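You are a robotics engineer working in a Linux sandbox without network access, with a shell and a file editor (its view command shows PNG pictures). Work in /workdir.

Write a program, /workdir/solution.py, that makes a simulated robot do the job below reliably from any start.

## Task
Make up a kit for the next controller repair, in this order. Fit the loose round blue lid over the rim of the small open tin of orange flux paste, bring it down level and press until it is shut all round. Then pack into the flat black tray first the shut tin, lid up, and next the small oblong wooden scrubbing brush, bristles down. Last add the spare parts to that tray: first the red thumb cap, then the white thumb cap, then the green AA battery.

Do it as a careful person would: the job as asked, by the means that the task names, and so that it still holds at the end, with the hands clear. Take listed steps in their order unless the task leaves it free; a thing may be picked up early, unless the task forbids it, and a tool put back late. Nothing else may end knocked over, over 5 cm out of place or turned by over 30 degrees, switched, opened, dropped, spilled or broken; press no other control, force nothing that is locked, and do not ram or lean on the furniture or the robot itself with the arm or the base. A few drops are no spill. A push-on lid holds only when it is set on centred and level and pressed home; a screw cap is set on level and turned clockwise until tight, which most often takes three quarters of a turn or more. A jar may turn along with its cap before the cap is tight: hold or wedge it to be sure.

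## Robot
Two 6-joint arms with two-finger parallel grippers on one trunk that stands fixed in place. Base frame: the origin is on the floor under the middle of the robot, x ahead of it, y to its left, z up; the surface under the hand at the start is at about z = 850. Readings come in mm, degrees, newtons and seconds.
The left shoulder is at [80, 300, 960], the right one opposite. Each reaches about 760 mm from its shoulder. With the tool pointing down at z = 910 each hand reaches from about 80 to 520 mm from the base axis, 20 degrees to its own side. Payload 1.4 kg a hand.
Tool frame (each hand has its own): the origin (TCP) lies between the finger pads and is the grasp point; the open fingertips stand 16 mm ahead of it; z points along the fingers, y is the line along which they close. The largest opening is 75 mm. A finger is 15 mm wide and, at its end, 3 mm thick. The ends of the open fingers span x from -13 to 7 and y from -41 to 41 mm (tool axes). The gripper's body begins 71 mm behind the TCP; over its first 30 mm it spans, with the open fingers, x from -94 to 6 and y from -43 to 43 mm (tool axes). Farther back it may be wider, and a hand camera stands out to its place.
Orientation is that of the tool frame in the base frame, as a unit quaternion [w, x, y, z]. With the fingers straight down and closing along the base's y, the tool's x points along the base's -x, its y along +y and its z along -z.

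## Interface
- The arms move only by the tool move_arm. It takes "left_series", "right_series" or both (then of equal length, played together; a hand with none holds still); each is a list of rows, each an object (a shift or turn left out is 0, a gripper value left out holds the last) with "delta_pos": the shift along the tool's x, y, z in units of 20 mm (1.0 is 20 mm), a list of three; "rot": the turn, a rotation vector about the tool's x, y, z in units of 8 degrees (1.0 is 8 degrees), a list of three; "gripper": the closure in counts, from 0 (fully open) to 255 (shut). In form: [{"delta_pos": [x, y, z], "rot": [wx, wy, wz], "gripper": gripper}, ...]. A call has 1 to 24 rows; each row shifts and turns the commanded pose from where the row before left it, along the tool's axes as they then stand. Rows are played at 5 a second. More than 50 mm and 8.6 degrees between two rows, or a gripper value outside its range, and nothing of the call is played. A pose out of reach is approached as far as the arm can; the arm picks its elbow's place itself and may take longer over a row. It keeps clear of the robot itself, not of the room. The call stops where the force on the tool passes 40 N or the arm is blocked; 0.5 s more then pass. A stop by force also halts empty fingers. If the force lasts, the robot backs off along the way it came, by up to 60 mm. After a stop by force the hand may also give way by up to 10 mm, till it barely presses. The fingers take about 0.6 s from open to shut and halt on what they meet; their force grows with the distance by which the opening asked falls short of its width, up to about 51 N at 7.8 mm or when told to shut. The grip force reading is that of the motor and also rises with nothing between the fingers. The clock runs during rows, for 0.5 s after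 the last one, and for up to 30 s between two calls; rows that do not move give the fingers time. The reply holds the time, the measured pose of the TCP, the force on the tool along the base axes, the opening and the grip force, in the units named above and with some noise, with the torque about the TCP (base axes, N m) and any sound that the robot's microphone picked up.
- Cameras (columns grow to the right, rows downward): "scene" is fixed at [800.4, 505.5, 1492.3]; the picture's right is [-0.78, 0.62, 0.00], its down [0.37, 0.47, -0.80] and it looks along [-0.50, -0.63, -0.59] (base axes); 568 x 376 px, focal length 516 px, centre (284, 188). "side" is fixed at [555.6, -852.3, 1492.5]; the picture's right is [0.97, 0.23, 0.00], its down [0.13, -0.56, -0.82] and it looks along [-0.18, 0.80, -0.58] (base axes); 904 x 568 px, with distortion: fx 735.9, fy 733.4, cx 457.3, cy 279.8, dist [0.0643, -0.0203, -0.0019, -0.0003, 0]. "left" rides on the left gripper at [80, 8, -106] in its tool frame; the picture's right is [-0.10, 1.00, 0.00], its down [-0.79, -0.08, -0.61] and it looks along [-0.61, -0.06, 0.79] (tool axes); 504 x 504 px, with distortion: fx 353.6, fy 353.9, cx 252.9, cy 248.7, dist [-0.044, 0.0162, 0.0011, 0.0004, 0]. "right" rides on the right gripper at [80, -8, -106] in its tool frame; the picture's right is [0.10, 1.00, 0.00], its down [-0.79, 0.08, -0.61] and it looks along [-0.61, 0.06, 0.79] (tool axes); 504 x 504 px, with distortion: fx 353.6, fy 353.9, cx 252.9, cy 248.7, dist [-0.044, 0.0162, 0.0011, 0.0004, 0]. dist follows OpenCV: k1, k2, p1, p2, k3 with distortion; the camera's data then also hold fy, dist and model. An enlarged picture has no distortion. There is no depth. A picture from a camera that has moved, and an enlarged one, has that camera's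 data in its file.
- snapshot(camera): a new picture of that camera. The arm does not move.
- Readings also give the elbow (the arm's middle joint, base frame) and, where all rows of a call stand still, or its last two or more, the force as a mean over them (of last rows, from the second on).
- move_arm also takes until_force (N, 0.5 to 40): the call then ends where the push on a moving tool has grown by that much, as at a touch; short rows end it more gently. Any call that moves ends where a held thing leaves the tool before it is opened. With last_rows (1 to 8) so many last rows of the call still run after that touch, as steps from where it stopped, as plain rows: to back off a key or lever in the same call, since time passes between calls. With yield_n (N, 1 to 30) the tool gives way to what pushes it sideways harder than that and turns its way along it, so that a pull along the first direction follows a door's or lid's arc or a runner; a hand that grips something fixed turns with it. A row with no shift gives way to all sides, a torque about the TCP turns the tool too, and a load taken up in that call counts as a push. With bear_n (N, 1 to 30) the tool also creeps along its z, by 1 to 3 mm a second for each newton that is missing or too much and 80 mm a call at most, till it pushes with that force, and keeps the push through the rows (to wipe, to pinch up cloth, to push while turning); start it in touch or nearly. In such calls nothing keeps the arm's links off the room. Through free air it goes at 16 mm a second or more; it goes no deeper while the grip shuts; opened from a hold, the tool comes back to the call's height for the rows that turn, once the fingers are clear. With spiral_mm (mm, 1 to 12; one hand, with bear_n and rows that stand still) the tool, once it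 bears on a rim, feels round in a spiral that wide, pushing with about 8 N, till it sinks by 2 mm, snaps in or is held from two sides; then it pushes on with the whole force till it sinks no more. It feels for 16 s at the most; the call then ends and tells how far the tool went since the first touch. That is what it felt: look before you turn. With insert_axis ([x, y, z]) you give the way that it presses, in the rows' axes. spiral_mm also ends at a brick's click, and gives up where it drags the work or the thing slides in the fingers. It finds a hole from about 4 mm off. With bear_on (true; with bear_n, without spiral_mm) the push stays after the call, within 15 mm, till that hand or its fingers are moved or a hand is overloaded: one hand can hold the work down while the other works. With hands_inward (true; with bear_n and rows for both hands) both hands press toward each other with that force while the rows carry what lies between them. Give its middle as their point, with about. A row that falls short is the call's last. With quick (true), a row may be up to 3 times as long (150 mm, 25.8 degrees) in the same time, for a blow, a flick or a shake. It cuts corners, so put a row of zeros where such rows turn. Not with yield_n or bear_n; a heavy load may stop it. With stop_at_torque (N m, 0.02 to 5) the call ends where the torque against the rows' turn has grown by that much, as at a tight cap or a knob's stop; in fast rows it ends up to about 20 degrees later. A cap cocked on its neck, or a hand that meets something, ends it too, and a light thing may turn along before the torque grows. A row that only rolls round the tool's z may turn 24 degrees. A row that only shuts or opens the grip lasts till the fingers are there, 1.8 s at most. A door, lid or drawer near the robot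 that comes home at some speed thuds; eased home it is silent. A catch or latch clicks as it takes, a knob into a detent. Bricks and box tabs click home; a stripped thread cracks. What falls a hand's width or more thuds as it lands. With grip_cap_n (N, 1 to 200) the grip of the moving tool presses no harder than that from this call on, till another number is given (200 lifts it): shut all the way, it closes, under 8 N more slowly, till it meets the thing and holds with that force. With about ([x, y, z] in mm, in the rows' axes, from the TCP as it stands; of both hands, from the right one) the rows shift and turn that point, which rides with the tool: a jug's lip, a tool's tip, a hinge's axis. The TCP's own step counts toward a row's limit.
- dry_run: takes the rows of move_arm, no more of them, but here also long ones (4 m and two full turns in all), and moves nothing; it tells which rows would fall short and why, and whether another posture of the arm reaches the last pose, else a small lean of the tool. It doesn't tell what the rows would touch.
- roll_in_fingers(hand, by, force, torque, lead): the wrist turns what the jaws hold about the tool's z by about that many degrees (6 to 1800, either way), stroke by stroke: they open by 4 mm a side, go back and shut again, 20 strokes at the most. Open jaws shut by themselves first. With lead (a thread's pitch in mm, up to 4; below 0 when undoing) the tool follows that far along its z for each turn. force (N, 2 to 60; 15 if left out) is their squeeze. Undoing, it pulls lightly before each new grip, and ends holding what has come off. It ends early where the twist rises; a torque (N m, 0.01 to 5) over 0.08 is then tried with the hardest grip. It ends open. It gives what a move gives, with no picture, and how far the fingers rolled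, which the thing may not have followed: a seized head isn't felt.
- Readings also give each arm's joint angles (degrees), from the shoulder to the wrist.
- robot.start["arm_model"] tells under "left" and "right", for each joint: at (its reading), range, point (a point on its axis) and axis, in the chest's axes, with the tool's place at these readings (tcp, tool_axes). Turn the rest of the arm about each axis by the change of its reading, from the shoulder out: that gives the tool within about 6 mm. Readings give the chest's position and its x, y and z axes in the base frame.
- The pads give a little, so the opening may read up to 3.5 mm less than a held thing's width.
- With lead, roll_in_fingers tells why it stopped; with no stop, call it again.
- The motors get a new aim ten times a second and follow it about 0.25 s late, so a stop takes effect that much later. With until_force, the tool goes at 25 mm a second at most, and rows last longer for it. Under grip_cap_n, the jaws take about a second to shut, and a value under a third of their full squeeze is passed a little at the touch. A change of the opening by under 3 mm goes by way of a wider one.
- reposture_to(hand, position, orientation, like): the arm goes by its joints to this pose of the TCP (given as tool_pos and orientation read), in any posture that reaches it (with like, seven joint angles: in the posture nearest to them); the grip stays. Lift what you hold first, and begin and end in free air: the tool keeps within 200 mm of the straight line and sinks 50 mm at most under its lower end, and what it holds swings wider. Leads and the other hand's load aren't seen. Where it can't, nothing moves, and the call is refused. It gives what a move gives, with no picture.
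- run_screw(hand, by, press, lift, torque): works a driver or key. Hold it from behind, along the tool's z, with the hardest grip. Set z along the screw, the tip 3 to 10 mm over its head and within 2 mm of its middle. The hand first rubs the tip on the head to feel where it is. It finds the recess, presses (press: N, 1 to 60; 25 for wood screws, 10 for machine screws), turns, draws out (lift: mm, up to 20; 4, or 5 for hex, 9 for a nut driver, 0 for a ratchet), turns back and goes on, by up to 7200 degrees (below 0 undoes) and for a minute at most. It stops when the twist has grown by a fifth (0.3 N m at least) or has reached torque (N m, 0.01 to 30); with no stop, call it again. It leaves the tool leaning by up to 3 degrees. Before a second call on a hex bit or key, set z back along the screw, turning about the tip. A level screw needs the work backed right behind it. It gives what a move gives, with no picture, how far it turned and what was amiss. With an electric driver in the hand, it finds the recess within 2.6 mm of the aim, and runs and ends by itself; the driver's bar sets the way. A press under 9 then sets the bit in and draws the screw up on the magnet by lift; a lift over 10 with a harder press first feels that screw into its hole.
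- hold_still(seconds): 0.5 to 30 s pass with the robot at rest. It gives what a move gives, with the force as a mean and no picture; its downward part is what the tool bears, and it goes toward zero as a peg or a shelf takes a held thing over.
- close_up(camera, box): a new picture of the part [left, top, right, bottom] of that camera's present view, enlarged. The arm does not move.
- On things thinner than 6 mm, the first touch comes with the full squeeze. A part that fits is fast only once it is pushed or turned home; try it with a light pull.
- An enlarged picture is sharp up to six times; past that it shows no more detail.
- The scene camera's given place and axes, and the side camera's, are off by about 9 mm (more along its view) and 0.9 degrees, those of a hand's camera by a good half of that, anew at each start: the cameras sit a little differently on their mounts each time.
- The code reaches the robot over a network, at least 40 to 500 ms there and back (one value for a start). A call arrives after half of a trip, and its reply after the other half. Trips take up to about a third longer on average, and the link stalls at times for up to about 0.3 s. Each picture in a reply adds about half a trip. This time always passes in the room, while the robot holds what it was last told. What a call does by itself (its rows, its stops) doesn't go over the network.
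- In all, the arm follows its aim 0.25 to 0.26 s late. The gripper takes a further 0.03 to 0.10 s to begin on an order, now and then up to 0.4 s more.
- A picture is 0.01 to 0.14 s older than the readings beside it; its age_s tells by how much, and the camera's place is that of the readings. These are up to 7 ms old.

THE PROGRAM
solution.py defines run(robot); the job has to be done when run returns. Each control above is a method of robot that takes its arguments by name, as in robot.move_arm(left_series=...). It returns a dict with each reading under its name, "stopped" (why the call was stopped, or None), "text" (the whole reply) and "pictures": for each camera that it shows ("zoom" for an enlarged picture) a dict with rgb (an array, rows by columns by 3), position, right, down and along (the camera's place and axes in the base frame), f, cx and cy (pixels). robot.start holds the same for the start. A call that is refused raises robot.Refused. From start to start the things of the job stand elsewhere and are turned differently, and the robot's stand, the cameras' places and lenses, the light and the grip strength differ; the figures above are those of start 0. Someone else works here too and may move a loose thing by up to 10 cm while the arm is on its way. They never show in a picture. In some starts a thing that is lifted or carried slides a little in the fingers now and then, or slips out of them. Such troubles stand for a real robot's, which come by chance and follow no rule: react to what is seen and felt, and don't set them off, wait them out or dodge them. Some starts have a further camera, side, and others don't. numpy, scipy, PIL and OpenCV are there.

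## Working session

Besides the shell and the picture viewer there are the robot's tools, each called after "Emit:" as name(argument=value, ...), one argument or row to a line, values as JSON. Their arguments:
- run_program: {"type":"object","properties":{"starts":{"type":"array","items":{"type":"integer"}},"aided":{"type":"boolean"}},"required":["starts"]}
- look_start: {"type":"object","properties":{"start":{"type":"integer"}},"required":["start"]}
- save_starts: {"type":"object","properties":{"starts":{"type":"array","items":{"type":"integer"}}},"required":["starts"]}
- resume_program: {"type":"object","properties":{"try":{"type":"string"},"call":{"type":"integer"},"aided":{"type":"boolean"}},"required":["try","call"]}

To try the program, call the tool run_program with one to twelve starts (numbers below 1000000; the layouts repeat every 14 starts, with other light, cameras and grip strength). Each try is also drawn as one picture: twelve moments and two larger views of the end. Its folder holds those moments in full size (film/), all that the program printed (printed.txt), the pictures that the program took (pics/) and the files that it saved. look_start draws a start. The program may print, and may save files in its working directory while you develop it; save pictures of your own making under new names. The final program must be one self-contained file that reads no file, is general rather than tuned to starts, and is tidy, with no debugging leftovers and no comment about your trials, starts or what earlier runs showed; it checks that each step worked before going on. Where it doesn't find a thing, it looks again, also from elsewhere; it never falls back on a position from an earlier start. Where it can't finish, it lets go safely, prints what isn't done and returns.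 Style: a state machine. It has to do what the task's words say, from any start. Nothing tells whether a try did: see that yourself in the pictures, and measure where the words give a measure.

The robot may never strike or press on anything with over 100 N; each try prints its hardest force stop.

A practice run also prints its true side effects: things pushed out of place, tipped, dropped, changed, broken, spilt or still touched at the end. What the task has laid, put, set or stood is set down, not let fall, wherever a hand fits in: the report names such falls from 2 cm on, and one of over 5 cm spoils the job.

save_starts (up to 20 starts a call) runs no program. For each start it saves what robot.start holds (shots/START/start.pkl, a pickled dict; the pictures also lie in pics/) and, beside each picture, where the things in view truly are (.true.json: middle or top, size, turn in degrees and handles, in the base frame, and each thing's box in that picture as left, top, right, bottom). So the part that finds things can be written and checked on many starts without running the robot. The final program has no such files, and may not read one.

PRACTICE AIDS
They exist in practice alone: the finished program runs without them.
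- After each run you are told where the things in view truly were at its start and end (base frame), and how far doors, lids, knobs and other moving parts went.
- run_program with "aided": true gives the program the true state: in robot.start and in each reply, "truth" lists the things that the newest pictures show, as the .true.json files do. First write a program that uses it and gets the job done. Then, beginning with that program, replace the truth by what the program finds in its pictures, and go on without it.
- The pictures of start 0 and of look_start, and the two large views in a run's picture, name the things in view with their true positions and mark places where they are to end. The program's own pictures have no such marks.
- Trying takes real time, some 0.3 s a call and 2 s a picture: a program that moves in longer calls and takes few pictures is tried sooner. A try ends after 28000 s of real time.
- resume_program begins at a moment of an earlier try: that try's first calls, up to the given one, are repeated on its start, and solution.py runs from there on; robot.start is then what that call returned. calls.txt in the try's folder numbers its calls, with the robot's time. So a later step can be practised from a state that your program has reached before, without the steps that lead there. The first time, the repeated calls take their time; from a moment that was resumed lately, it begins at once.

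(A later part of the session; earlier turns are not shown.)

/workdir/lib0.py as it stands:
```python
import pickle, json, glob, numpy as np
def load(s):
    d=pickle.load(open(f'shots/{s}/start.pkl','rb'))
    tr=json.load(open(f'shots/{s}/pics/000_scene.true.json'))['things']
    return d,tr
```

```bash
cd /workdir; cat src/c_vision.py
```

```text
# ---------------------------------------------------------------------------- seeing


def sample(image, pixels, outside=0.0):
    pixels = np.clip(pixels, -1e4, 1e4).astype(np.float32)
    values = cv2.remap(image, pixels.reshape(len(pixels), -1, 2), None, cv2.INTER_LINEAR,
                       borderValue=[outside] * 4)
    return values.reshape(pixels.shape[:-1] + image.shape[2:])


class View:
    """A picture, the pose of its camera, and the mask of what the fingers hide in it."""

    def __init__(self, picture, pose):
        self.rgb = picture["rgb"].astype(np.float32)
        self.pose = pose
        self.focal = np.array([picture["f"], picture.get("fy", picture["f"])])
        self.centre = np.array([picture["cx"], picture["cy"]]) - 0.5
        self.distortion = picture.get("dist")
        self.extent = np.array(self.rgb.shape[1::-1])
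        self.hidden = np.ones(self.rgb.shape[:2], np.float32)
        self.hidden[3:-3, 3:-3] = 0

    def project(self, points):
        local = (points - self.pose[:3, 3]) @ self.pose[:3, :3]
        flat = local[..., :2] / np.maximum(local[..., 2:], 1.0)
        if self.distortion is not None:
            k1, k2, p1, p2, k3 = self.distortion
            x, y = np.moveaxis(np.clip(flat, -1, 1), -1, 0)
            r = x * x + y * y
            flat = flat * (1 + r * (k1 + r * (k2 + r * k3)))[..., None] + np.stack(
                [2 * p1 * x * y + p2 * (r + 2 * x * x), 2 * p2 * x * y + p1 * (r + 2 * y * y)], -1)
        return flat * self.focal + self.centre

    def cast(self, pixel, height):
        """Roughly where the ray through a pixel comes down to a height."""
        ray = self.pose[:3, :3] @ np.r_[(pixel - self.centre) / self.focal, 1]
        return self.pose[:3, 3] + ray * (height - self.pose[2, 3]) / min(ray[2], -1e-3)

    def scale(self, point):
        """Pixels per mm at a point."""
        return self.focal[0] / max((point - self.pose[:3, 3]) @ self.pose[:3, 2], 20.0)

    def hide(self, points, margin):
        """Mark what lies behind a convex body as not to be seen."""
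        hull = cv2.convexHull(np.clip(self.project(points), -2e4, 2e4).round().astype(np.int32))
        cv2.fillConvexPoly(self.hidden, hull, 1.0)
        cv2.polylines(self.hidden, [hull], True, 1.0, 1 + int(2 * margin * min(map(self.scale, points))))

    def shows(self, pixels):
        return sample(self.hidden, pixels, 1.0) < 0.01

    def channel(self, weights):
        return cv2.GaussianBlur(self.rgb @ np.float32(weights), (0, 0), 0.7)

    def box_round(self, points, margin):
        pixels = self.project(points)
        margin = margin * self.scale(points.mean(0))
        box = np.clip([pixels.min(0) - margin, pixels.max(0) + margin], 0, self.extent).astype(int)
        return box.ravel().tolist() if (box[1] - box[0]).min() >= 12 else None


@dataclass
class Sighting:
    pose: np.ndarray
    spread: np.ndarray    # covariance of the pose
    misfit: float         # under 1 where the match is good


def fit_pose(view, pose, points, normals, targets, prior, leeway, noise):
    """One robust step that brings model points onto target pixels along the given normals."""
    world = carry(pose, points)
    pixels = view.project(world)
    moves = [*np.eye(3), *(np.cross(np.radians(axis), world - pose[:3, 3]) for axis in np.eye(3))]
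    slopes = np.stack([((view.project(world + 0.1 * move) - pixels) * normals).sum(1) * 10 for move in moves], 1)
    gaps = ((targets - pixels) * normals).sum(1)
    stiffness, pull = np.diag(np.asarray(leeway, float) ** -2), twist_between(pose, prior)
    step = np.zeros(6)
    for _ in range(5):
        left = gaps - slopes @ step
        width = max(noise, 1.5 * np.median(abs(left)))
        weighted = slopes.T * (12 / len(gaps) / noise ** 2 / (1 + (left / width) ** 2) ** 2)
        spread = inv(weighted @ slopes + stiffness)
        step = spread @ (weighted @ gaps + stiffness @ pull)
    return nudge(pose, step), spread, gaps - slopes @ step


def find_edges(image, pixels, normals, reach, ridge=0.0):
    """The sharpest outward drop (or bright line) along each normal, and its strength."""
    lag = max(2, round(2 * ridge))
    steps = np.arange(-round(2 * reach) - lag, round(2 * reach) + lag + 1) / 2
    probes = pixels[:, None] + normals[:, None] * steps[:, None]
    sideways = (normals[:, ::-1] * [-1.5, 1.5])[:, None]
    profile = sum(sample(image, probes + side * sideways) for side in (-1, 0, 1)) / 3
    inner, middle, outer = profile[:, :-2 * lag], profile[:, lag:-lag], profile[:, 2 * lag:]
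    response = middle - np.maximum(inner, outer) if ridge else inner - outer
    best = np.clip(response.argmax(1), 1, response.shape[1] - 2)
    before, peak, after = (response[np.arange(len(best)), best + k] for k in (-1, 0, 1))
    fraction = np.clip(0.5 * (before - after) / np.minimum(before - 2 * peak + after, -1e-6), -1, 1)
    return pixels + normals * (steps[lag + best] + fraction / 2)[:, None], peak


def outline(thing, view, pose, count=72):
    """Model points along the thing's silhouette, with their outward normals in the picture."""
    hulls = []
    for part in thing.parts:
        pixels = view.project(carry(pose, part)).astype(np.float32)
        order = cv2.convexHull(pixels, returnPoints=False)[:, 0]
        order = np.r_[order, order[0]]
        hulls.append((part[order], pixels[order]))
    points, normals = [], []
    for corners, pixels in hulls:
        sides = np.diff(pixels, axis=0)
        run = np.r_[0, np.cumsum(norm(sides, axis=1) + 1e-4)]
        stops = (np.arange(count) + 0.5) * run[-1] / count
        along = np.stack([np.interp(stops, run, column) for column in corners.T], 1)
        free = [all(cv2.pointPolygonTest(other, tuple(pixel), True) < -0.02 * run[-1]
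                    for _, other in hulls if other is not pixels)
                for pixel in view.project(carry(pose, along))]
        points.append(along[free])
        normals.append((unit(sides[np.searchsorted(run, stops) - 1])[:, ::-1] * [1, -1])[free])
    return np.vstack(points), np.vstack(normals)


def trace(thing, view, guess, leeway):
    """Refine a pose on the thing's edges. The misfit grows with the share of them not found."""
    image, scale, pose = view.channel(thing.edge), view.scale(guess[:3, 3]), guess
    for reach in (3.5, 2.5, 1.5, 0.8, 0.5):
        points, normals = outline(thing, view, pose)
        pixels = view.project(carry(pose, points))
        targets, strength = find_edges(image, pixels, normals, max(2.0, reach * scale), 0.9 * scale * thing.ridge)
        shown = view.shows(pixels) & view.shows(targets)
        found = shown & (strength > 4)
        if found.sum() < max(12, 0.25 * len(points)):
            return None
        pose, spread, left = fit_pose(view, pose, points[found], normals[found], targets[found],
                                      guess, leeway, max(0.6, 0.15 * reach * scale))
    matched = (abs(left) < max(1.0, 0.012 * thing.size[0] * scale)).sum()
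    return Sighting(pose, spread, (1 - matched / shown.sum()) / 0.35)


def blobs_of(thing, view, foot):
    """Patches of about the thing's size and colour: their place, hull and how well they fill it."""
    points = thing.points
    middle = points[:, 2].mean()
    scale = max(view.scale(view.cast(view.extent * [0.5, row], foot + middle)) for row in (0.3, 0.5))
    width, operation = (thing.seam, cv2.MORPH_CLOSE) if thing.seam else (1.6, cv2.MORPH_OPEN)
    kernel = cv2.getStructuringElement(cv2.MORPH_ELLIPSE, (min(int(width * scale), 60) | 1,) * 2)
    for weights, thresholds in thing.blobs:
        image = view.channel(weights)
        for threshold in thresholds:
            mask = np.uint8(image > threshold)
            cleaned = cv2.morphologyEx(mask, operation, kernel)
            for contour in cv2.findContours(cleaned, cv2.RETR_LIST, cv2.CHAIN_APPROX_SIMPLE)[0]:
                area = -cv2.contourArea(contour, True)
                if area < 10:
                    continue
                hull = cv2.convexHull(contour)[:, 0]
                place = view.cast((hull.min(0) + hull.max(0)) / 2, foot + middle) - middle * UP
                if (place[:2] < WORK_AREA[0]).any() or (place[:2] > WORK_AREA[1]).any():
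                    continue
                expected = cv2.contourArea(cv2.convexHull(view.project(points + place).astype(np.float32)))
                if not 0.25 * expected < area < 2.2 * expected:
                    continue
                inside = cv2.drawContours(np.zeros_like(mask), [contour], 0, 1, -1) & mask
                r, g, b = np.median(view.rgb[inside > 0], axis=0) + 4
                tint = np.log(r / g), np.log(b / g), max(r, g, b) - 4
                if all(low <= value <= high for value, (low, high) in zip(tint, thing.colour)):
                    yield place, hull.astype(float), area / cv2.contourArea(hull)


def match_hull(thing, view, place, hull, fill, leeway):
    """Fit the thing's convex outline to that of a patch."""
    points, directions = thing.points, toward(np.arange(0, 360, 15.0))
    targets = hull[(hull @ directions.T).argmax(0)] + 0.5 * directions
    shown = view.shows(targets)
    if shown.sum() < 9:
        return None
    yaw = 0.0
    if thing.oblong:
        def shape_gap(angle):
            reach = (view.project(carry(level_frame(*place, angle), points)) @ directions.T).max(0)
            gaps = reach - (targets * directions).sum(1)
            return norm(gaps[:12] + gaps[12:])
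        yaw = min(range(0, 180, 10), key=shape_gap)
    pose = prior = level_frame(*place, yaw)
    noise = 0.4 + (0.02 if thing.edge else 0.04) * thing.size[0] * view.scale(place)
    for _ in range(3):
        extremes = points[(view.project(carry(pose, points)) @ directions.T).argmax(0)]
        pose, spread, left = fit_pose(view, pose, extremes[shown], directions[shown], targets[shown],
                                      prior, [99, 99, leeway, 0.3, 0.3, 30 if thing.oblong else 0.1], noise)
    misfit = np.sqrt(np.mean(left ** 2)) / noise / 2 + (1 - fill) + (1 - shown.mean()) / 2
    return Sighting(pose, spread, misfit)


def candidates(thing, view, foot=0.0, leeway=4.0):
    """Places in the picture where the thing may stand, the likeliest first."""
    matches = (match_hull(thing, view, *blob, leeway) for blob in blobs_of(thing, view, foot))
    distinct = []
    for match in sorted(filter(None, matches), key=lambda match: match.misfit):
        if match.misfit < 1.5 and all(apart(match.pose, other.pose) > 12 for other in distinct):
            distinct.append(match)
    return distinct


def measure(thing, view, guess, leeway=(8.0, 4.0)):
    """The pose of a thing near a guess, free within a leeway in height and tilt, or None."""
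    if thing.edge:
        found = [trace(thing, view, guess, [99, 99, leeway[0], leeway[1], leeway[1], 30 if thing.oblong else 0.1])]
    else:
        found = [match for match in candidates(thing, view, guess[2, 3]) if apart(match.pose, guess) < 20]
    return found[0] if found and found[0] and found[0].misfit < 1 else None


def find_tray(view, centre, span, yaws, step):
    """The best fit of four dark walls round a grey floor: its pose and the evidence for each wall."""
    logs = np.log(cv2.GaussianBlur(view.rgb, (0, 0), 0.6) + 6)
    image = np.dstack([logs.mean(2), logs[..., 0] - logs[..., 2], view.hidden])
    inner = int(span / step)
    outer = inner + int(TRAY_HALF.max() / step) + 1
    ticks = np.arange(-outer, outer + 1) * step
    cells = grid(ticks, ticks, [0]).reshape(len(ticks), len(ticks), 3).astype(np.float32)
    best = (-np.inf, None, None)
    for yaw in yaws:
        origin = level_frame(*centre, 0, yaw)
        ground = carry(origin, cells)
        pixels = view.project(ground)
        walls = []
        for axis in (0, 1):
            slope = np.gradient(pixels, step, axis=axis)
            overhang = (ground - view.pose[:3, 3]) @ origin[:3, axis] * TRAY_HEIGHT / (view.pose[2, 3] - TRAY_HEIGHT)
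            length = int(1.8 * TRAY_HALF[1 - axis] / step) | 1
            for side in (-1, 1):
                low, high = np.minimum(side * overhang, 0) - TRAY_WALL, np.maximum(side * overhang, 0)
                floor, wall, bench = (sample(image, pixels + slope * (side * offset)[..., None], 1.0)
                                      for offset in (low - 4, (low + high) / 2, high + 4))
                evidence = (np.clip((np.minimum(floor[..., 0], bench[..., 0] + 0.1) - wall[..., 0]) / 0.3, -0.5, 1)
                            + np.clip((bench[..., 1] - np.maximum(floor[..., 1], wall[..., 1])) / 0.12, -0.5, 1)) / 2
                evidence *= floor[..., 2] + bench[..., 2] < 0.01
                evidence = cv2.blur(evidence, (length, 1) if axis == 0 else (1, length))
                evidence = np.roll(evidence, -side * round(TRAY_HALF[axis] / step), axis)
                walls.append(evidence[outer - inner:outer + inner + 1, outer - inner:outer + inner + 1])
        total = sum(walls)
        cell = np.unravel_index(total.argmax(), total.shape)
        if total[cell] > best[0]:
            shift = level_frame(*(np.array(cell) - inner) * step, 0)
            best = (total[cell], origin @ shift, np.array([wall[cell] for wall in walls]))
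    return best[1:]
```

```bash
cd /workdir; cat src/d_arm.py
```

```text
# ---------------------------------------------------------------------------- the arms

FULL_OPENING = 75.0
TRAVEL_HEIGHT = 60.0   # of the empty hand
CARRY_HEIGHT = 41.0    # of the foot of a load
PINCH = np.array([0.0, 0.0, 10.5])
FINGER_OUTLINE = np.array([[6.3, 18.0, -37.1], [6.2, 7.56, -11.7], [6.1, 2.82, 15.4], [6.1, 0.0, 15.4],
                           [-4.7, 0.0, 15.3], [-17.9, 0.0, 1.0], [-35.2, 1.1, -19.0]])


class Setback(Exception):
    """A step did not work out and has to be taken up afresh."""


def tool_pose(stances):
    stances = np.asarray(stances, float)
    angles = stances[..., [HEADING, ROLL, LEAN]] * [1, 1, -1]
    axes = Rotation.from_euler("ZXY", angles, degrees=True).as_matrix() * [-1, 1, -1]
    poses = np.zeros(stances.shape[:-1] + (4, 4))
    poses[..., :3, :3], poses[..., :3, 3], poses[..., 3, 3] = axes, stances[..., :3] - axes @ PINCH, 1
    return poses


def stance_of(pose):
    heading, roll, pitch = Rotation.from_matrix(pose[:3, :3] * [-1, 1, -1]).as_euler("ZXY", degrees=True)
    return np.r_[carry(pose, PINCH), heading, -pitch, roll]


def raised(stances, rise):
    return stances + rise * np.eye(6)[Z]


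def tip_drop(lean):
    """How far the lowest corner of the fingertips lies under the point between them."""
    return toward(lean) @ [5.0, 6.1]


def both_fingers(points, opening):
    return np.array([(points + [0, opening / 2, 0]) * [1, side, 1] for side in (1, -1)])


def fit_mount(picture, mount):
    """The twist by which a hand camera sits off its stated mount, from the outline of the open fingers."""
    view = View(picture, np.eye(4))
    darkness = view.channel((-1, 0, 0))
    points, normals = [], []
    for sense, corners in zip((1, -1), carry(inv(mount), both_fingers(FINGER_OUTLINE, FULL_OPENING))):
        for start, end, count in zip(corners, corners[1:], (8, 8, 1, 3, 6, 6)):
            points.extend(np.linspace(start, end, count + 2)[1:-1])
            normals.extend([unit(view.project(end) - view.project(start))[::-1] * [-sense, sense]] * count)
    points, normals = np.array(points), np.array(normals)
    shifts = grid(np.arange(-14, 14.1, 0.8), np.arange(-14, 14.1, 0.8), np.arange(-22, 23, 2))
    pixels = view.project(points + shifts[:, None])
    contrast = sample(darkness, pixels - 3 * normals) - sample(darkness, pixels + 3 * normals)
    pose = frame(shifts[np.clip(contrast, -20, 20).sum(1).argmax()])
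    for reach in (6, 4, 3, 2):
        targets, _ = find_edges(darkness, view.project(carry(pose, points)), normals, reach)
        pose, _, left = fit_pose(view, pose, points, normals, targets, np.eye(4), [4, 4, 7, 0.35, 0.35, 0.35], 0.4)
    note('mount', twist_between(np.eye(4), inv(pose)), np.mean(abs(left) < 1))  #DEV
    return twist_between(np.eye(4), inv(pose)) if np.mean(abs(left) < 1) > 0.65 else None


class Linkage:
    """An arm's links: where its joints lie at a tool pose, and how much room they have left."""

    def __init__(self, model, chest):
        used = np.any(model["axis"], axis=1)
        base, shoulder, elbow, knuckle, hinge, flange = carry(chest, model["point"])[used]
        tool = chest @ frame(model["tcp"], np.transpose(model["tool_axes"]))
        wrist = flange + tool[:3, 2] * ((hinge - flange) @ tool[:3, 2])
        self.base = np.r_[base[:2], shoulder[2]]
        self.offset, self.upper, self.fore, self.link = norm(
            np.diff([self.base, shoulder, elbow, knuckle, wrist], axis=0), axis=1)
        self.wrist = carry(inv(tool), wrist)
        limits, readings = np.array(model["range"])[used, 1], np.array(model["at"])[used]
        self.most_bend = angle_between(knuckle - elbow, wrist - knuckle) + limits[3] - readings[3]
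        self.most_twist = limits[5]

    def joints(self, poses):
        """A point on each joint's axis, and the axes."""
        along = poses[..., :3, 2]
        wrist = poses[..., :3, :3] @ self.wrist + poses[..., :3, 3]
        outward = unit((wrist - self.base) * [1, 1, 0])
        across = np.cross(UP, outward)
        hinge = unit(np.cross(along, across))
        knuckle = wrist - self.link * np.cross(across, hinge)
        shoulder = self.base + self.offset * outward
        span = knuckle - shoulder
        stretch = norm(span, axis=-1, keepdims=True)
        ahead = (stretch ** 2 + self.upper ** 2 - self.fore ** 2) / (2 * stretch)
        rise = np.sqrt(np.maximum(self.upper ** 2 - ahead ** 2, 0))
        elbow = shoulder + (span * ahead + np.cross(span, across) * rise) / stretch
        return (self.base, shoulder, elbow, knuckle, wrist, wrist), (UP, across, across, across, hinge, along)

    def slack(self, poses):
        """Roughly how many mm the poses lie inside the arm's reach."""
        (_, shoulder, elbow, knuckle, wrist, _), axes = self.joints(poses)
        return np.min([self.upper + self.fore - 4 - norm(knuckle - shoulder, axis=-1),
                       2 * (self.most_bend - 4 - angle_between(knuckle - elbow, wrist - knuckle)),
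                       2 * (self.most_twist - 6 - angle_between(axes[4], -poses[..., :3, 0]))], axis=0)

    def slopes(self, pose, point):
        """The twist of a point that rides with the tool, per degree of each joint and per mm of shift."""
        turns = [np.r_[np.cross(np.radians(axis), point - origin), axis] for origin, axis in zip(*self.joints(pose))]
        return np.c_[np.transpose(turns), np.eye(6, 3)]


class Calibration:
    """A Kalman filter over the errors in an arm's readings and the places of the things it has seen."""

    SPREAD = np.array([0.6, 0.7, 0.8, 1.6, 1.6, 3.0, 1.0, 1.0, 2.0])
    DRIFT = np.array([0.03, 0.05, 0.05, 0.1, 0.1, 0.1, 0.4, 0.4, 0.4])

    def __init__(self):
        self.slots = {}
        self.state = np.zeros(9)
        self.spread = np.diag(self.SPREAD ** 2)

    @property
    def errors(self):
        return self.state[:9]

    def forget(self, thing):
        self.slots.pop(thing, None)

    def update(self, thing, sighting, foot, slopes):
        """Take in a sighting of a thing that stands level at a height. Gives its pose, or None if it does not."""
        self.spread[:9, :9] += np.diag(self.DRIFT ** 2)
        is_new = thing not in self.slots
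        if is_new:
            self.slots[thing] = len(self.state) + np.arange(2)
            self.state = np.r_[self.state, sighting.pose[:2, 3]]
            self.spread = block_diag(self.spread, 1e4 * np.eye(2))
        slot, yaw = self.slots[thing], yaw_of(sighting.pose)
        model = np.zeros((5, len(self.state)))
        model[:, :9], model[:2, slot] = slopes[:5], -np.eye(2)
        gap = twist_between(sighting.pose, level_frame(*self.state[slot], foot, yaw))[:5]
        weight = inv(model @ self.spread @ model.T + sighting.spread[:5, :5] + 0.3 * np.eye(5))
        note('  calib', thing.name, 'new' if is_new else '', gap, 'chi', gap @ weight @ gap, 'mis', sighting.misfit)  #DEV
        if gap @ weight @ gap > 30:
            self.forget(thing)
            return None if is_new else self.update(thing, sighting, foot, slopes)
        gain = self.spread @ model.T @ weight
        self.state += gain @ gap
        self.spread -= gain @ model @ self.spread
        return level_frame(*self.state[slot], foot, yaw + slopes[5] @ gain[:9] @ gap)


class Arm:
    """One arm with its gripper and camera. Its poses are corrected for the errors found so far."""

    START_HEIGHT = 36.0
    FRICTION_LAG = np.array([0.12, 0.45, 0.4, 0.25, 0.2, 0.25])

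    def __init__(self, robot, side):
        start = robot.start
        self.robot, self.side = robot, side
        self.bench = UP * ((start["left_tool_pos"][2] + start["right_tool_pos"][2]) / 2 - self.START_HEIGHT)
        chest = frame(start["chest position"] - self.bench, np.transpose(start["chest axes"]))
        self.linkage = Linkage(start["arm_model"][side], chest)
        self.calibration = Calibration()
        self.lag = np.zeros(6)
        self.sounds = []
        self.read(start)
        self.stated_mount = inv(self.reading) @ self.camera_pose(start["pictures"][side])
        self.mount_fits = []
        self.load = self.load_pose = None
        aside = 38 * np.sign(self.linkage.base[1])
        self.rest = np.r_[self.linkage.base[:2] + 300 * toward(aside), 100, aside, 10, 0]

    def read(self, reply):
        turn = Rotation.from_quat(np.roll(reply[f"{self.side}_orientation"], -1))
        self.reading = frame(reply[f"{self.side}_tool_pos"] - self.bench, turn.as_matrix())
        self.opening = reply[f"{self.side}_grip_width"]
        self.force = np.array(reply[f"{self.side}_contact_force"])
        self.sounds += [line for line in reply["text"].splitlines() if line.startswith("heard")]

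    def camera_pose(self, picture):
        axes = Rotation.from_matrix(np.transpose([picture["right"], picture["down"], picture["along"]]))
        return frame(picture["position"] - self.bench, axes.as_matrix())

    def error_at(self, pose):
        return self.linkage.slopes(pose, pose[:3, 3]) @ self.calibration.errors

    @property
    def pose(self):
        return nudge(self.reading, self.error_at(self.reading))

    @property
    def stance(self):
        return stance_of(self.pose)

    @property
    def hold(self):
        """The hand's stance in the frame of its load."""
        return stance_of(inv(self.load_pose))

    @property
    def mount(self):
        return self.stated_mount @ nudge(np.eye(4), np.median(self.mount_fits or [np.zeros(6)], axis=0))

    def play(self, rows, **options):
        """Play rows, and tell why they were stopped, if they were."""
        for first in range(0, len(rows), 24):
            reply = self.robot.move_arm(**{f"{self.side}_series": rows[first:first + 24]}, **options)
            self.read(reply)
            if reply["stopped"]:
                return reply["stopped"]
        return None

    def take_up_lag(self, start, end, gain):
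        """Update by how much each joint trails its command, and give the command that ends at a pose."""
        slopes = self.linkage.slopes(end, end[:3, 3])[:, :6]
        turns = np.linalg.lstsq(slopes, twist_between(start, end), rcond=1e-3)[0]
        self.lag = np.clip(self.lag + gain * turns, -self.FRICTION_LAG, self.FRICTION_LAG)
        return nudge(end, slopes @ self.lag)

    def move(self, *stances, pace=30.0, opening=None):
        path = [self.stance]
        for stance in stances:
            change = stance - path[-1]
            count = int(max(norm(change[:3]) / pace, norm(change[3:]) / 5.5)) + 1
            path.extend(np.linspace(path[-1], stance, count + 1)[1:])
        aims = [nudge(pose, -self.error_at(pose)) for pose in tool_pose(path)]
        commands = [self.take_up_lag(start, end, 5.0) for start, end in zip(aims[:1] + aims, aims)]
        steps = (twist_between(np.eye(4), inv(start) @ end) for start, end in zip(commands, commands[1:]))
        rows = [{"delta_pos": (step[:3] / 20).tolist(), "rot": (step[3:] / 8).tolist()} for step in steps]
        if opening is not None:
            rows[0]["gripper"] = self.counts(opening)
        stopped = self.play(rows)
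        self.take_up_lag(nudge(self.pose, -self.error_at(self.pose)), aims[-1], 1.0)
        note('  move', self.side, stances[-1], 'off', self.stance - stances[-1], 'F', self.force, 'w', self.opening)  #DEV
        if stopped:
            raise Setback(f"the {self.side} arm was stopped: {stopped}")

    def settle(self, stance, tolerance, tries=3, pace=10.0):
        """Go to a stance, and make up for what the soft joints fall short by."""
        for _ in range(tries):
            gap = stance - self.stance
            if max(norm(gap[:3]), norm(gap[3:]) / 1.5) < tolerance:
                break
            self.move(stance, pace=pace)

    def travel(self, stance):
        """Go to a stance by a way that leads over the things on the bench."""
        here = self.stance
        if norm((stance - here)[[X, Y, HEADING]]) < 15:
            return self.move(stance)
        height = self.hold[Z] + CARRY_HEIGHT if self.load else TRAVEL_HEIGHT
        over = [raised(end, height - end[Z]) for end in (here, stance) if end[Z] < height - 2]
        self.move(*over, stance, pace=20.0 if self.load else 35.0)

    @staticmethod
    def counts(opening):
        return int(np.clip(round(255 * (1 - opening / FULL_OPENING)), 0, 255))

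    def grip(self, opening, force=30):
        self.play([{"gripper": self.counts(opening)}, {}], grip_cap_n=force)
        note('  grip', opening, force, '->', self.opening, self.stance, 'F', self.force)  #DEV

    def press_down(self, force, rows, **options):
        self.play([{}] * rows, bear_n=force, insert_axis=(-self.pose[2, :3]).tolist(), **options)
        note('  press', force, options, self.stance, 'F', self.force, tru('lid', 'tin'))  #DEV

    def view_of(self, picture):
        pose = self.pose
        view = View(picture, pose @ self.mount)
        roots = [[6, 45, -72], [6, 0, -72], [-60, 0, -72]]
        for finger in both_fingers(np.vstack([FINGER_OUTLINE, roots]), self.opening):
            view.hide(carry(pose, finger), 0.5)
        return view

    def take(self, picture):
        self.reading = self.camera_pose(picture) @ inv(self.stated_mount)
        return self.view_of(picture)

    def snapshot(self):
        picture = self.robot.snapshot(camera=self.side)["pictures"][self.side]
        if len(self.mount_fits) < 3 and self.opening > FULL_OPENING - 1:
            fit = fit_mount(picture, self.stated_mount)
            if fit is not None:
                self.mount_fits.append(fit)
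        return self.take(picture)

    def close_up(self, points, margin):
        """An enlarged picture round some points, or None if the camera does not face them."""
        box = self.view_of(self.robot.start["pictures"][self.side]).box_round(points, margin)
        return box and self.take(self.robot.close_up(camera=self.side, box=box)["pictures"]["zoom"])

    def past_load(self, view):
        if view and self.load:
            view.hide(carry(self.pose @ self.load_pose, self.load.points), 1.0)
        return view

    def check_load(self):
        """Make sure that the load is still held, and see how it now lies in the fingers."""
        if self.opening < 0.5 * self.load.grip_width:
            raise Setback(f"the {self.load.name} is not in the fingers")
        view = self.load.edge and self.close_up(carry(self.pose @ self.load_pose, self.load.points), 10)
        sighting = view and measure(self.load, view, self.pose @ self.load_pose, (8.0, 10.0))
        note('  load', sighting and (twist_between(self.load_pose, inv(self.pose) @ sighting.pose), sighting.misfit, twist_between(np.eye(4), sighting.pose)), tru(self.load.name))  #DEV
        if sighting:
            self.load_pose = inv(self.pose) @ sighting.pose
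```

```bash
cd /workdir; cat src/e_plan.py src/f_bench.py
```

```text
# ---------------------------------------------------------------------------- planning

LEANS = np.arange(5, 56, 5.0)
FINGER_POINTS = np.array([[6, 3, 15.4], [-5, 3, 15.3], [6, 4.5, 6], [-11, 3, 8], [6, 6, -3], [-18, 3, 1],
                          [6, 7.5, -12], [-27, 4, -9], [6, 12, -24], [6, 18, -37], [6, 24, -50]])
BODY_POINTS = np.vstack([grid([6], [-43, 0, 43], [-71]), grid([97], [-20, 0, 20], [-105, -126])])


def footprint(thing, pose):
    """An obstacle: the ends of a line on the bench, the radius round it, and its height."""
    half = toward(yaw_of(pose)) * (thing.size[0] - thing.size[1]) / 2
    return pose[:2, 3] - half, pose[:2, 3] + half, thing.size[1] / 2, pose[2, 3] + thing.size[2]


def tray_walls(tray):
    corners = carry(tray, np.c_[[[1, 1], [-1, 1], [-1, -1], [1, -1]] * (TRAY_HALF - TRAY_WALL / 2), np.zeros(4)])
    return [(corners[k - 1, :2], corners[k, :2], TRAY_WALL / 2, TRAY_HEIGHT) for k in range(4)]


def clearance(points, obstacles):
    """For each set of points, the least distance to any obstacle."""
    least = np.full(len(points), 99.0)
    for start, end, radius, height in obstacles:
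        offsets, line = points[..., :2] - start, end - start
        along = np.clip(offsets @ line / max(line @ line, 1e-6), 0, 1)
        beside = norm(offsets - along[..., None] * line, axis=-1) - radius
        least = np.minimum(least, np.maximum(beside, 2 * (points[..., 2] - height)).min(1))
    return least


def approach_opening(thing):
    return min(FULL_OPENING, thing.size[1] * 1.6 + 12)


def hand_points(stances, opening):
    return carry(tool_pose(stances), np.vstack([*both_fingers(FINGER_POINTS, opening), BODY_POINTS]))


def stances_at(places, holds):
    """Where the hand stands when it has the given holds on a thing at places (x, y, z, yaw)."""
    places, holds = np.atleast_2d(places), np.atleast_2d(holds)
    stances = np.c_[places, np.zeros((len(places), 2))] + holds
    stances[:, :2] = places[:, :2] + norm(holds[:, :2], axis=1)[:, None] * toward(bearing(holds) + places[:, 3])
    stances[:, HEADING] = wrap(stances[:, HEADING])
    return stances


def place_of(pose):
    return np.r_[pose[:3, 3], yaw_of(pose)]


def shortfall(values, wanted):
    return np.maximum(wanted - values, 0) ** 2


def effort(arm, stances, opening, obstacles):
    """How awkward stances are: near the end of the reach, twisted, or close to other things."""
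    slack = np.minimum(arm.linkage.slack(tool_pose(stances)),
                       arm.linkage.slack(tool_pose(raised(stances, CARRY_HEIGHT))) + 6)
    twist = wrap(stances[:, HEADING] - bearing(stances[:, :2] - arm.linkage.base[:2]))
    room = clearance(hand_points(stances, opening), obstacles)
    return (shortfall(slack, 25) / 100 + shortfall(slack, 3) + (twist / 40) ** 2
            + shortfall(room, 12) / 8 + 3 * shortfall(room, 3))


def plan_slot(arm, thing, hold, tray, obstacles):
    """The best place (x, y, z, yaw) in the tray for a thing held in a given way, and its cost."""
    inside = TRAY_HALF - TRAY_WALL - thing.size[1] / 2 - 4
    spots = carry(tray, grid(*(np.linspace(-half, half, 17) for half in inside), [TRAY_FLOOR]))
    turns = np.arange(-75, 76, 15) if thing.size[0] > 30 else np.arange(-50, 51, 25)
    yaws = bearing(spots - arm.linkage.base)[:, None] + turns - hold[HEADING]
    places = np.c_[np.repeat(spots, len(turns), axis=0), yaws.ravel()]
    spine = np.linspace(-0.5, 0.5, 7 if thing.oblong else 1) * (thing.size[0] - thing.size[1])
    points = places[:, None, :3] + spine[:, None] * np.c_[toward(places[:, 3]), np.zeros(len(places))][:, None]
    room = clearance(points, [(*obstacle[:3], np.inf) for obstacle in obstacles]) - thing.size[1] / 2
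    roomy = room >= min(3, room.max())
    places, room = places[roomy], room[roomy]
    costs = effort(arm, stances_at(places, hold), release_opening(thing), obstacles) + shortfall(room, 14) / 6
    if thing.size[1] > 30:
        costs -= norm(places[:, :2] - arm.linkage.base[:2] * [1, -1], axis=1) / 25 - 24
    return places[costs.argmin()], costs.min()


def release_opening(thing):
    return min(FULL_OPENING, thing.size[1] + 14)


def possible_holds(thing):
    """Stances of the hand in the thing's own frame, and how much less secure each is than the best."""
    if thing.oblong:
        shifts = np.linspace(-1, 1, 7) * (thing.size[0] / 2 - 20)
        shift, skew, end, lean = grid(shifts, np.arange(-30, 31, 5), [0, 180], LEANS).T
    else:
        shift, skew, end, lean = grid([0], [0], np.arange(0, 360, 5), LEANS).T
    holds = np.c_[shift, 0 * shift, thing.grip_height + tip_drop(lean), end + skew, lean, 0 * lean]
    return holds, (shift / 8) ** 2 + (skew / 6) ** 2 + ((lean - 20) / 14) ** 2 + shortfall(-lean, -40) / 25


def viewing_stance(arm, point):
    """A stance from which the hand camera sees a point on the bench clear of the fingers."""
    heading = bearing(point - arm.linkage.base[:2])
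    leans = LEANS[2:-1]
    back = 85 * np.tan(np.radians(leans))
    stances = np.c_[point - back[:, None] * toward(heading), np.tile([85, heading], (len(leans), 1)), leans, 0 * leans]
    return stances[np.minimum(arm.linkage.slack(tool_pose(stances)), 15).argmax()]


# ---------------------------------------------------------------------------- keeping track of the bench


class Bench:
    """Where the tray and the things were last seen, and the ways of looking for them."""

    def __init__(self, robot):
        self.robot = robot
        self.arms = [Arm(robot, side) for side in ("left", "right")]
        self.fixed_cameras = [name for name in ("side", "scene") if name in robot.start["pictures"]]
        self.poses = {}
        self.askew = set()
        self.tray = None

    def fixed_views(self):
        for name in self.fixed_cameras:
            picture = self.robot.snapshot(camera=name)["pictures"][name]
            yield View(picture, self.arms[0].camera_pose(picture))

    def park(self, but=None):
        for arm in self.arms:
            if arm is not but and not arm.load and norm((arm.stance - arm.rest)[:3]) > 30:
                arm.travel(arm.rest)

    def go_and_face(self, point):
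        """Bring the nearer hand's camera to bear on a point."""
        arm = min(self.arms, key=lambda arm: norm(point - arm.linkage.base[:2]))
        self.park(but=arm)
        arm.travel(viewing_stance(arm, point))
        return arm

    def obstacles(self, *but):
        things = [footprint(thing, pose) for thing, pose in self.poses.items() if thing not in but]
        return things + tray_walls(self.tray)

    def floor_under(self, pose):
        return TRAY_FLOOR * (abs((inv(self.tray) @ pose)[:2, 3]) < TRAY_HALF).all()

    def is_packed(self, thing):
        spread = abs(carry(inv(self.tray) @ self.poses[thing], thing.points)[:, :2])
        return thing not in self.askew and (spread < TRAY_HALF + 3).all()

    def put(self, thing, pose):
        """Note that a thing has been handled and should now be at a pose."""
        self.poses[thing] = pose
        for arm in self.arms:
            arm.calibration.forget(thing)

    def overview(self, things):
        """Rough places of the tray and the things, from the fixed cameras."""
        views = list(self.fixed_views())
        for thing in things:
            found = [match for view in views for match in candidates(thing, view)]
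            if found:
                self.poses[thing] = on_floor(min(found, key=lambda match: match.misfit).pose)
        trays = [find_tray(view, WORK_AREA.mean(0), 280, range(0, 180, 3), 3.0) for view in views]
        self.tray = max(trays, key=lambda tray: tray[1].sum())[0]
        note('overview', {t.name: place_of(p) for t, p in self.poses.items()}, place_of(self.tray), [t[1] for t in trays])  #DEV

    def see_tray(self, arm):
        """Refresh the tray's pose from a hand picture. What lies in it moves along."""
        view = arm.past_load(arm.snapshot())
        pose, walls = find_tray(view, self.tray[:2, 3], 18, yaw_of(self.tray) + np.arange(-4, 5), 1.5)
        note('  tray', place_of(pose), walls, tru('tray'))  #DEV
        if walls.sum() < 2:
            rough, _ = find_tray(view, self.tray[:2, 3], 130, range(0, 180, 3), 2.5)
            other, other_walls = find_tray(view, rough[:2, 3], 6, yaw_of(rough) + np.arange(-3, 4), 1.5)
            note('  tray wide', place_of(other), other_walls)  #DEV
            if other_walls.sum() > walls.sum() + 0.3:
                pose, walls = other, other_walls
        if min(walls[:2].max(), walls[2:].max()) < 0.25 or walls.sum() < 1:
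            return False
        for thing, old in self.poses.items():
            if self.floor_under(old):
                self.poses[thing] = pose @ inv(self.tray) @ old
        self.tray = pose
        return True

    def see_neighbours(self, view, *but):
        for thing, old in self.poses.items():
            if thing not in but:
                near = [match.pose for match in candidates(thing, view, self.floor_under(old))
                        if match.misfit < 0.4 and apart(match.pose, old) < 130 and apart(match.pose, view.pose) < 280]
                if near:
                    self.poses[thing] = on_floor(near[0], self.floor_under(near[0]))

    def examine(self, arm, thing, guess):
        """Measure a thing in a close-up round a guess at its pose; tell whether it is there."""
        view = arm.past_load(arm.close_up(carry(guess, thing.points), 10))
        sighting = view and measure(thing, view, guess)
        if not sighting:
            note('  examine failed', thing.name, place_of(guess), tru(thing.name))  #DEV
            return False
        slopes = arm.linkage.slopes(arm.pose, sighting.pose[:3, 3])
        pose = arm.calibration.update(thing, sighting, self.floor_under(sighting.pose), slopes)
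        self.askew = self.askew | {thing} if pose is None else self.askew - {thing}
        self.poses[thing] = sighting.pose if pose is None else pose
        note('seen', thing.name, place_of(self.poses[thing]), 'ASKEW' * (pose is None), tru(thing.name))  #DEV
        return True

    def see(self, arm, thing):
        """Look for a thing with a hand camera from where it is."""
        view = arm.past_load(arm.snapshot())
        guesses = [match.pose for match in candidates(thing, view) if apart(match.pose, view.pose) < 330]
        if not any(self.examine(arm, thing, guess) for guess in guesses[:2]):
            note('not seen', thing.name, tru(thing.name))  #DEV
            return False
        view.pose = arm.pose @ arm.mount
        self.see_neighbours(view, thing, arm.load)
        return True

    def places_to_search(self, thing):
        if thing in self.poses:
            yield self.poses[thing][:2, 3]
        self.park()
        found = [match for view in self.fixed_views() for match in candidates(thing, view)[:2]]
        for match in sorted(found, key=lambda match: match.misfit):
            yield match.pose[:2, 3]

    def find(self, thing):
        """Look for a thing where it was, then where the fixed cameras suggest, then all over the bench."""
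        sweep = grid([400, 620], np.arange(-420, 300, 140))
        return any(self.see(self.go_and_face(point), thing) for point in chain(self.places_to_search(thing), sweep))
```

```bash
cd /workdir; cat src/g_job.py src/z_dev.py; cat n.sh pv.py dev.py
```

```text
# ---------------------------------------------------------------------------- the job


class State(Enum):
    SURVEY = auto()
    FIND_LID = auto()
    ALIGN_LID = auto()
    SEAT_LID = auto()
    CHECK_LID = auto()
    PRESS_LID = auto()
    FIND_NEXT = auto()
    APPROACH = auto()
    GRASP = auto()
    CARRY = auto()
    SET_DOWN = auto()
    INSPECT = auto()
    RECOVER = auto()
    GIVE_UP = auto()
    DONE = auto()


class Job:
    """The state machine. Each state has a method of its name that acts, checks and gives the next state."""

    MOST_VISITS = 4

    def __init__(self, robot):
        self.robot = robot
        self.bench = Bench(robot)
        self.arm = self.bench.arms[0]
        self.thing = LID
        self.hold = self.slot = None
        self.surveyed = self.tin_shut = False
        self.packed = []
        self.visits = Counter()

    def run(self):
        state = State.SURVEY
        while state is not State.DONE:
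            self.visits[state, self.thing] += 1
            if self.visits[state, self.thing] > self.MOST_VISITS:
                state = State.GIVE_UP
            note('==', state.name, self.thing.name)  #DEV
            try:
                state = getattr(self, state.name.lower())()
            except (Setback, self.robot.Refused) as trouble:
                note('SETBACK', trouble, tru(self.thing.name))  #DEV
                print(f"{state.name}: {trouble}")
                state = State.DONE if state is State.GIVE_UP else State.RECOVER

    def find(self, thing):
        if not self.bench.find(thing):
            raise Setback(f"the {thing.name} was not found")

    def survey(self):
        bench = self.bench
        bench.park()
        bench.overview((LID, TIN, TAPE, *PACKING_ORDER[1:]))
        self.find(TIN)
        self.surveyed = True
        return State.FIND_LID

    def find_lid(self):
        self.thing = LID
        self.find(LID)
        return State.APPROACH

    def find_next(self):
        """Find the first thing that is not known to be packed. This also checks each set-down."""
        waiting = [thing for thing in PACKING_ORDER if thing not in self.packed]
        if not waiting:
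            return State.INSPECT
        self.thing = waiting[0]
        self.find(self.thing)
        if not self.bench.is_packed(self.thing):
            return State.APPROACH
        self.packed.append(self.thing)
        return State.FIND_NEXT

    def plan_delivery(self, arm, hold):
        """Where the thing is to go when an arm has this hold on it, and at what cost."""
        bench = self.bench
        if self.thing is not LID:
            return plan_slot(arm, self.thing, hold, bench.tray, bench.obstacles(self.thing))
        places = grid(*bench.poses[TIN][:2, 3:], [LID_SEAT], np.arange(0, 360, 5))
        costs = effort(arm, stances_at(places, hold), FULL_OPENING, bench.obstacles(LID, TIN))
        return places[costs.argmin()], costs.min()

    def plan_grasp(self):
        """The arm and the hold that suit both the taking and the putting down."""
        thing, bench = self.thing, self.bench
        holds, risks = possible_holds(thing)
        stances = stances_at(place_of(bench.poses[thing]), holds)
        best = (np.inf, None, None)
        for arm in sorted(bench.arms, key=lambda arm: norm(arm.linkage.base - stances[0, :3])):
            costs = risks + effort(arm, stances, approach_opening(thing), bench.obstacles(thing))
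            costs -= 1.5 * (norm((stances - arm.stance)[:, [HEADING, LEAN]], axis=1) < 4)
            choices = [np.where(holds[:, LEAN] == lean, costs, np.inf).argmin() for lean in LEANS]
            for choice in sorted(choices, key=costs.item):
                if costs[choice] < best[0] + 8:
                    total = costs[choice] + self.plan_delivery(arm, holds[choice])[1]
                    best = min(best, (total, arm, holds[choice]), key=lambda option: option[0])
        note('plan', best[0], best[1].side, best[2])  #DEV
        return best[1:]

    def grasp_stance(self):
        return stances_at(place_of(self.bench.poses[self.thing]), self.hold)[0]

    def approach(self):
        """Hover just over the thing and look again, as it may have been moved meanwhile."""
        thing, bench = self.thing, self.bench
        self.arm, self.hold = self.plan_grasp()
        planned = self.grasp_stance()
        bench.park(but=self.arm)
        self.arm.travel(raised(planned, thing.size[2] - thing.grip_height + 18))
        if not bench.see(self.arm, thing):
            return State.RECOVER
        turned = self.grasp_stance()[HEADING] - planned[HEADING]
        self.hold = stances_at([0, 0, 0, wrap(turned, 180) * thing.oblong - turned], self.hold)[0]
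        return State.GRASP if norm(self.grasp_stance() - planned) < 8 else State.APPROACH

    def grasp(self):
        thing, arm, stance = self.thing, self.arm, self.grasp_stance()
        above = raised(stance, thing.size[2] - thing.grip_height + 5)
        arm.move(above, pace=6.0, opening=approach_opening(thing))
        arm.settle(above, 2.5, 2)
        arm.move(raised(stance, 3), pace=8.0)
        arm.settle(stance, 1.2, 3)
        arm.grip(0, thing.grip_force)
        arm.load, arm.load_pose = thing, inv(arm.pose) @ self.bench.poses[thing]
        arm.check_load()
        arm.move(raised(stance, CARRY_HEIGHT - self.bench.poses[thing][2, 3]), pace=12.0)
        arm.check_load()
        return State.ALIGN_LID if thing is LID else State.CARRY

    def over_slot(self, height):
        """The stance that holds the load level with its foot at a height over the place it is to go."""
        return stances_at(np.r_[self.slot[:2], height, self.slot[3]], self.arm.hold)[0]

    def let_go(self):
        arm, thing = self.arm, self.arm.load
        self.bench.put(thing, arm.pose @ arm.load_pose)
        arm.grip(max(release_opening(thing), arm.opening + 10))
        arm.load = None
        above = raised(arm.stance, 45)
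        arm.move(above, pace=12.0)
        arm.move(above, opening=FULL_OPENING)

    def align_lid(self):
        """Bring the lid over the tin, and see both in the hand camera."""
        arm, bench = self.arm, self.bench
        for point in bench.places_to_search(TIN):
            bench.poses[TIN] = level_frame(*point, 0)
            self.slot, _ = self.plan_delivery(arm, arm.hold)
            stance = self.over_slot(CARRY_HEIGHT + 4)
            stance[:2] += 12 * toward(stance[HEADING])
            arm.travel(stance)
            arm.check_load()
            if bench.see(arm, TIN):
                self.slot[:2] = bench.poses[TIN][:2, 3]
                return State.SEAT_LID if norm(self.slot[:2] - point) < 10 else State.ALIGN_LID
        raise Setback("the tin is not to be seen from the hand that holds the lid")

    def seat_lid(self):
        """Lower the lid level over the rim and press it down."""
        arm, rim = self.arm, TIN.size[2]
        arm.settle(self.over_slot(rim + 15), 1.0)
        arm.check_load()
        if not self.bench.examine(arm, TIN, self.bench.poses[TIN]):
            return State.ALIGN_LID
        self.slot[:2] = self.bench.poses[TIN][:2, 3]
        self.slot[:2] += globals().get('OFFSET', 0)  #DEV
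        for gap, tries in ((6, 2), (3, 3), (1.2, 2), (-0.7, 1), (-2.5, 1)):
            arm.settle(self.over_slot(rim + gap), 0.5, tries, pace=3.0)
            note('   gap', gap, tru('lid', 'tin'))  #DEV
        arm.check_load()
        arm.press_down(22, 6, spiral_mm=4)
        arm.check_load()
        self.let_go()
        return State.CHECK_LID

    def check_lid(self):
        bench = self.bench
        bench.poses[SHUT_TIN] = on_floor(bench.poses.pop(LID))
        self.find(SHUT_TIN)
        note('sounds', self.arm.sounds, tru('lid', 'tin'))  #DEV
        if SHUT_TIN in bench.askew:
            bench.poses[LID] = bench.poses.pop(SHUT_TIN)
            return State.FIND_LID
        del bench.poses[TIN]
        self.tin_shut = True
        if not bench.see_tray(bench.go_and_face(bench.tray[:2, 3])):
            raise Setback("the tray was not found")
        return State.FIND_NEXT

    def carry(self):
        """Take the load over a free place in the tray, and make sure that the tray is there."""
        arm, bench = self.arm, self.bench
        self.slot, _ = self.plan_delivery(arm, arm.hold)
        note('slot', self.slot, _)  #DEV
        arm.travel(self.over_slot(CARRY_HEIGHT))
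        arm.check_load()
        planned, tray = level_frame(*self.slot), bench.tray
        if not bench.see_tray(arm):
            raise Setback("the tray is not to be seen")
        actual = bench.tray @ inv(tray) @ planned
        self.slot = place_of(actual)
        return State.SET_DOWN if apart(planned, actual) < 12 else State.CARRY

    def set_down(self):
        arm = self.arm
        arm.settle(self.over_slot(TRAY_HEIGHT + 8), 2.5)
        arm.check_load()
        arm.move(self.over_slot(TRAY_FLOOR + 3), pace=8.0)
        arm.settle(self.over_slot(TRAY_FLOOR - 0.5), 1.2, 2)
        self.let_go()
        return State.FIND_NEXT

    def inspect(self):
        self.bench.park()
        print("The kit is made up.")
        return State.DONE

    def recover(self):
        arm = self.arm
        arm.load = None
        arm.move(raised(arm.stance, max(0, TRAVEL_HEIGHT - arm.stance[Z])))
        arm.grip(FULL_OPENING)
        return State.SURVEY if not self.surveyed else State.FIND_NEXT if self.tin_shut else State.FIND_LID

    def give_up(self):
        print("Not done:", [thing.name for thing in PACKING_ORDER if thing not in self.packed])
        self.recover()
        self.bench.park()
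        return State.DONE


def run(robot):
    Job(robot).run()


# ---- development wrapper
import pickle as _pickle, traceback as _tb, time as _time
np.set_printoptions(suppress=True, linewidth=250, precision=1)
_LOG = []; _NOTES = []; _TRUTH = {}
_NAMES = {'flux tin': 'tin', 'flux tin lid': 'lid', 'insulating tape': 'tape', 'board brush': 'brush', 'aa battery': 'battery', 'board tray': 'tray'}
def note(*a):
    s = f'[{len(_LOG)}] ' + ' '.join(f'{x:.2f}' if isinstance(x, (float, np.floating)) else str(x) for x in a)
    _NOTES.append(s)
    if globals().get('_ECHO'): print(s)
def _take(r):
    caps = [t for t in r.get('truth', []) if t['name'] == 'spare thumb cap']
    if len(caps) == 2: _TRUTH['red'], _TRUTH['white'] = caps
    elif caps and 'red' in _TRUTH:
        _TRUTH[min(('red', 'white'), key=lambda k: norm(np.subtract(_TRUTH[k]['centre'], caps[0]['centre'])))] = caps[0]
    for t in r.get('truth', []):
        t['n'] = len(_LOG)
        if t['name'] in _NAMES: _TRUTH[_NAMES[t['name']]] = t
def tru(*keys):
    out = []
    for k in keys:
        k = {'blue lid': 'lid', 'open tin': 'tin', 'shut tin': 'lid', 'red thumb cap': 'red', 'white thumb cap': 'white', 'tape roll': 'tape'}.get(k, k)
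        t = _TRUTH.get(k)
        if t: out.append(f"<{k}@{t['n']} {t.get('centre', t.get('top'))} yaw {t.get('yaw')} tilt {t.get('tilt')} z {t.get('foot_top_z')}>")
    return ' '.join(out)
class _Proxy:
    def __init__(s, robot): s._r = robot; s.start = robot.start; s.Refused = robot.Refused; _take(robot.start)
    def __getattr__(s, name):
        def call(**k):
            try: r = getattr(s._r, name)(**k)
            except s.Refused as e:
                _LOG.append((name, k, str(e))); note('REFUSED', name, e); raise
            rr = dict(r); rr['pictures'] = {c: {a: b for a, b in p.items() if a != 'rgb'} for c, p in r.get('pictures', {}).items()}
            _LOG.append((name, k, rr)); _take(r)
            extra = [l for l in r['text'].split('\n') if not l.startswith(('t:', 'left_', 'right_', 'chest', 'left joints', 'right joints')) and 'times;' not in l and l != 'taken']
            if extra or r.get('stopped'): note('   TEXT', r.get('stopped'), extra)
            return r
        return call
_run = run
def run(robot):
    t0 = _time.process_time()
    try: _run(_Proxy(robot))
    except Exception: note(_tb.format_exc()); print(_tb.format_exc()[-700:])
    finally:
        if not globals().get('_ECHO'):
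            st = dict(robot.start)
            _pickle.dump((st, _LOG), open('log.pkl', 'wb')); open('notes.txt', 'w').write('\n'.join(_NOTES) + '\n')
        print('calls', len(_LOG), 'pics', sum(n in ('snapshot', 'close_up') for n, _, _ in _LOG), 'cpu', round(_time.process_time() - t0))
#!/bin/bash
# n.sh run from to [grep -v pattern]
awk -v a=${2:-0} -v b=${3:-99999} -F'[][]' '/^\[/{n=$2+0} n>=a && n<=b' /workdir/runs/$1/notes.txt | sed -e 's/  */ /g; s/np.float64(\([0-9]*\.[0-9][0-9]\?\)[0-9]*)/\1/g; s/array//g; s/\. / /g; s/\.0\([],> ]\)/\1/g; s/\[ /[/g; s/ \]/]/g; s/,//g' | grep -Ev "${4:-^$}" | cut -c1-${W:-200}
# pv.py cols h run:call,call-call run:...
from dev import *
ims=[];lab=[]
for a in sys.argv[3:]:
    run,cs=a.split(':'); st,L=loadrun(run)
    for c in cs.split(','):
        lo,hi=(c.split('-')*2)[:2]
        for i in range(int(lo),min(int(hi),len(L))+1):
            for n,p in L[i-1][2]['pictures'].items(): ims.append(p['rgb'][...,::-1].copy()); lab.append(f"{run.split('start')[1]}:{i}")
sheet(ims,'v/a.png',int(sys.argv[1]),int(sys.argv[2]),lab)
import glob,pickle,os,sys
os.environ['OMP_NUM_THREADS']='1'
exec(compile(''.join(open(f).read() for f in sorted(glob.glob('/workdir/src/[a-y]_*.py'))),'prog','exec'))
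np.set_printoptions(suppress=True,linewidth=200,precision=1)
from sheet import sheet
from lib0 import load
def picpose(p): return frame(p['position']-850*UP,Rotation.from_matrix(np.array([p['right'],p['down'],p['along']]).T).as_matrix())
def truths(tr):
    T={};caps=[RED_CAP,WHITE_CAP]
    for t in tr:
        k={'flux tin':TIN,'flux tin lid':LID,'insulating tape':TAPE,'board brush':BRUSH,'aa battery':BATTERY}.get(t['name'])
        if t['name']=='spare thumb cap' and caps: k=caps.pop(0)
        if t['name']=='board tray' and 'top' in t: T['tray']=level_frame(*t['top'][:2],0,t['yaw'])
        if k: T[k]=level_frame(*t['centre'][:2],t['foot_top_z'][0]-850,t['yaw'])
    return T
def note(*a): print(' '.join(f'{x:.2f}' if isinstance(x, (float, np.floating)) else str(x) for x in a))
def tru(*a): return ''
def draw(view,thing=None,pose=None):
    im=np.clip(view.rgb[...,::-1],0,255).astype(np.uint8).copy()
    cs=cv2.findContours(np.uint8(view.hidden>0),cv2.RETR_LIST,cv2.CHAIN_APPROX_SIMPLE)[0]; cv2.drawContours(im,cs,-1,(255,0,255),1)
    if pose is not None:
        for u in view.project(carry(pose,outline(thing,view,pose)[0])): cv2.circle(im,tuple(np.round(u).astype(int).tolist()),2,(0,255,0),-1)
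    return im
def loadrun(run):
    st,L=pickle.load(open(f'/workdir/runs/{run}/log.pkl','rb'))
    F=sorted((f for f in glob.glob(f'/workdir/runs/{run}/pics/*.png') if not os.path.basename(f).startswith('000_')),key=lambda f:int(os.path.basename(f).split('_')[0]))
    F=iter(F)
    for n,k,r in L:
        if isinstance(r,dict):
            for c,p in r['pictures'].items(): p['file']=next(F); p['rgb']=cv2.imread(p['file'])[...,::-1].copy()
    return st,L
def scatter(x,y,xl,yl,title='',n=300):
    im=np.full((n,n,3),255,np.uint8); f=lambda a,b:(int((a-xl[0])/(xl[1]-xl[0])*n),int(n-(b-yl[0])/(yl[1]-yl[0])*n))
    for g in np.arange(-3,3.1,.5): cv2.line(im,f(xl[0],g),f(xl[1],g),(120,)*3 if g==0 else (220,)*3)
    cv2.line(im,f(0,yl[0]),f(0,yl[1]),(120,)*3); cv2.rectangle(im,(0,0),(n-1,n-1),(0,0,0))
    for i,(a,b) in enumerate(zip(x,y)): cv2.circle(im,f(a,b),2,(int(255-255*i/len(x)),0,int(255*i/len(x))),-1)
    cv2.putText(im,title,(4,14),0,.45,(0,0,0),1,cv2.LINE_AA); return im
```

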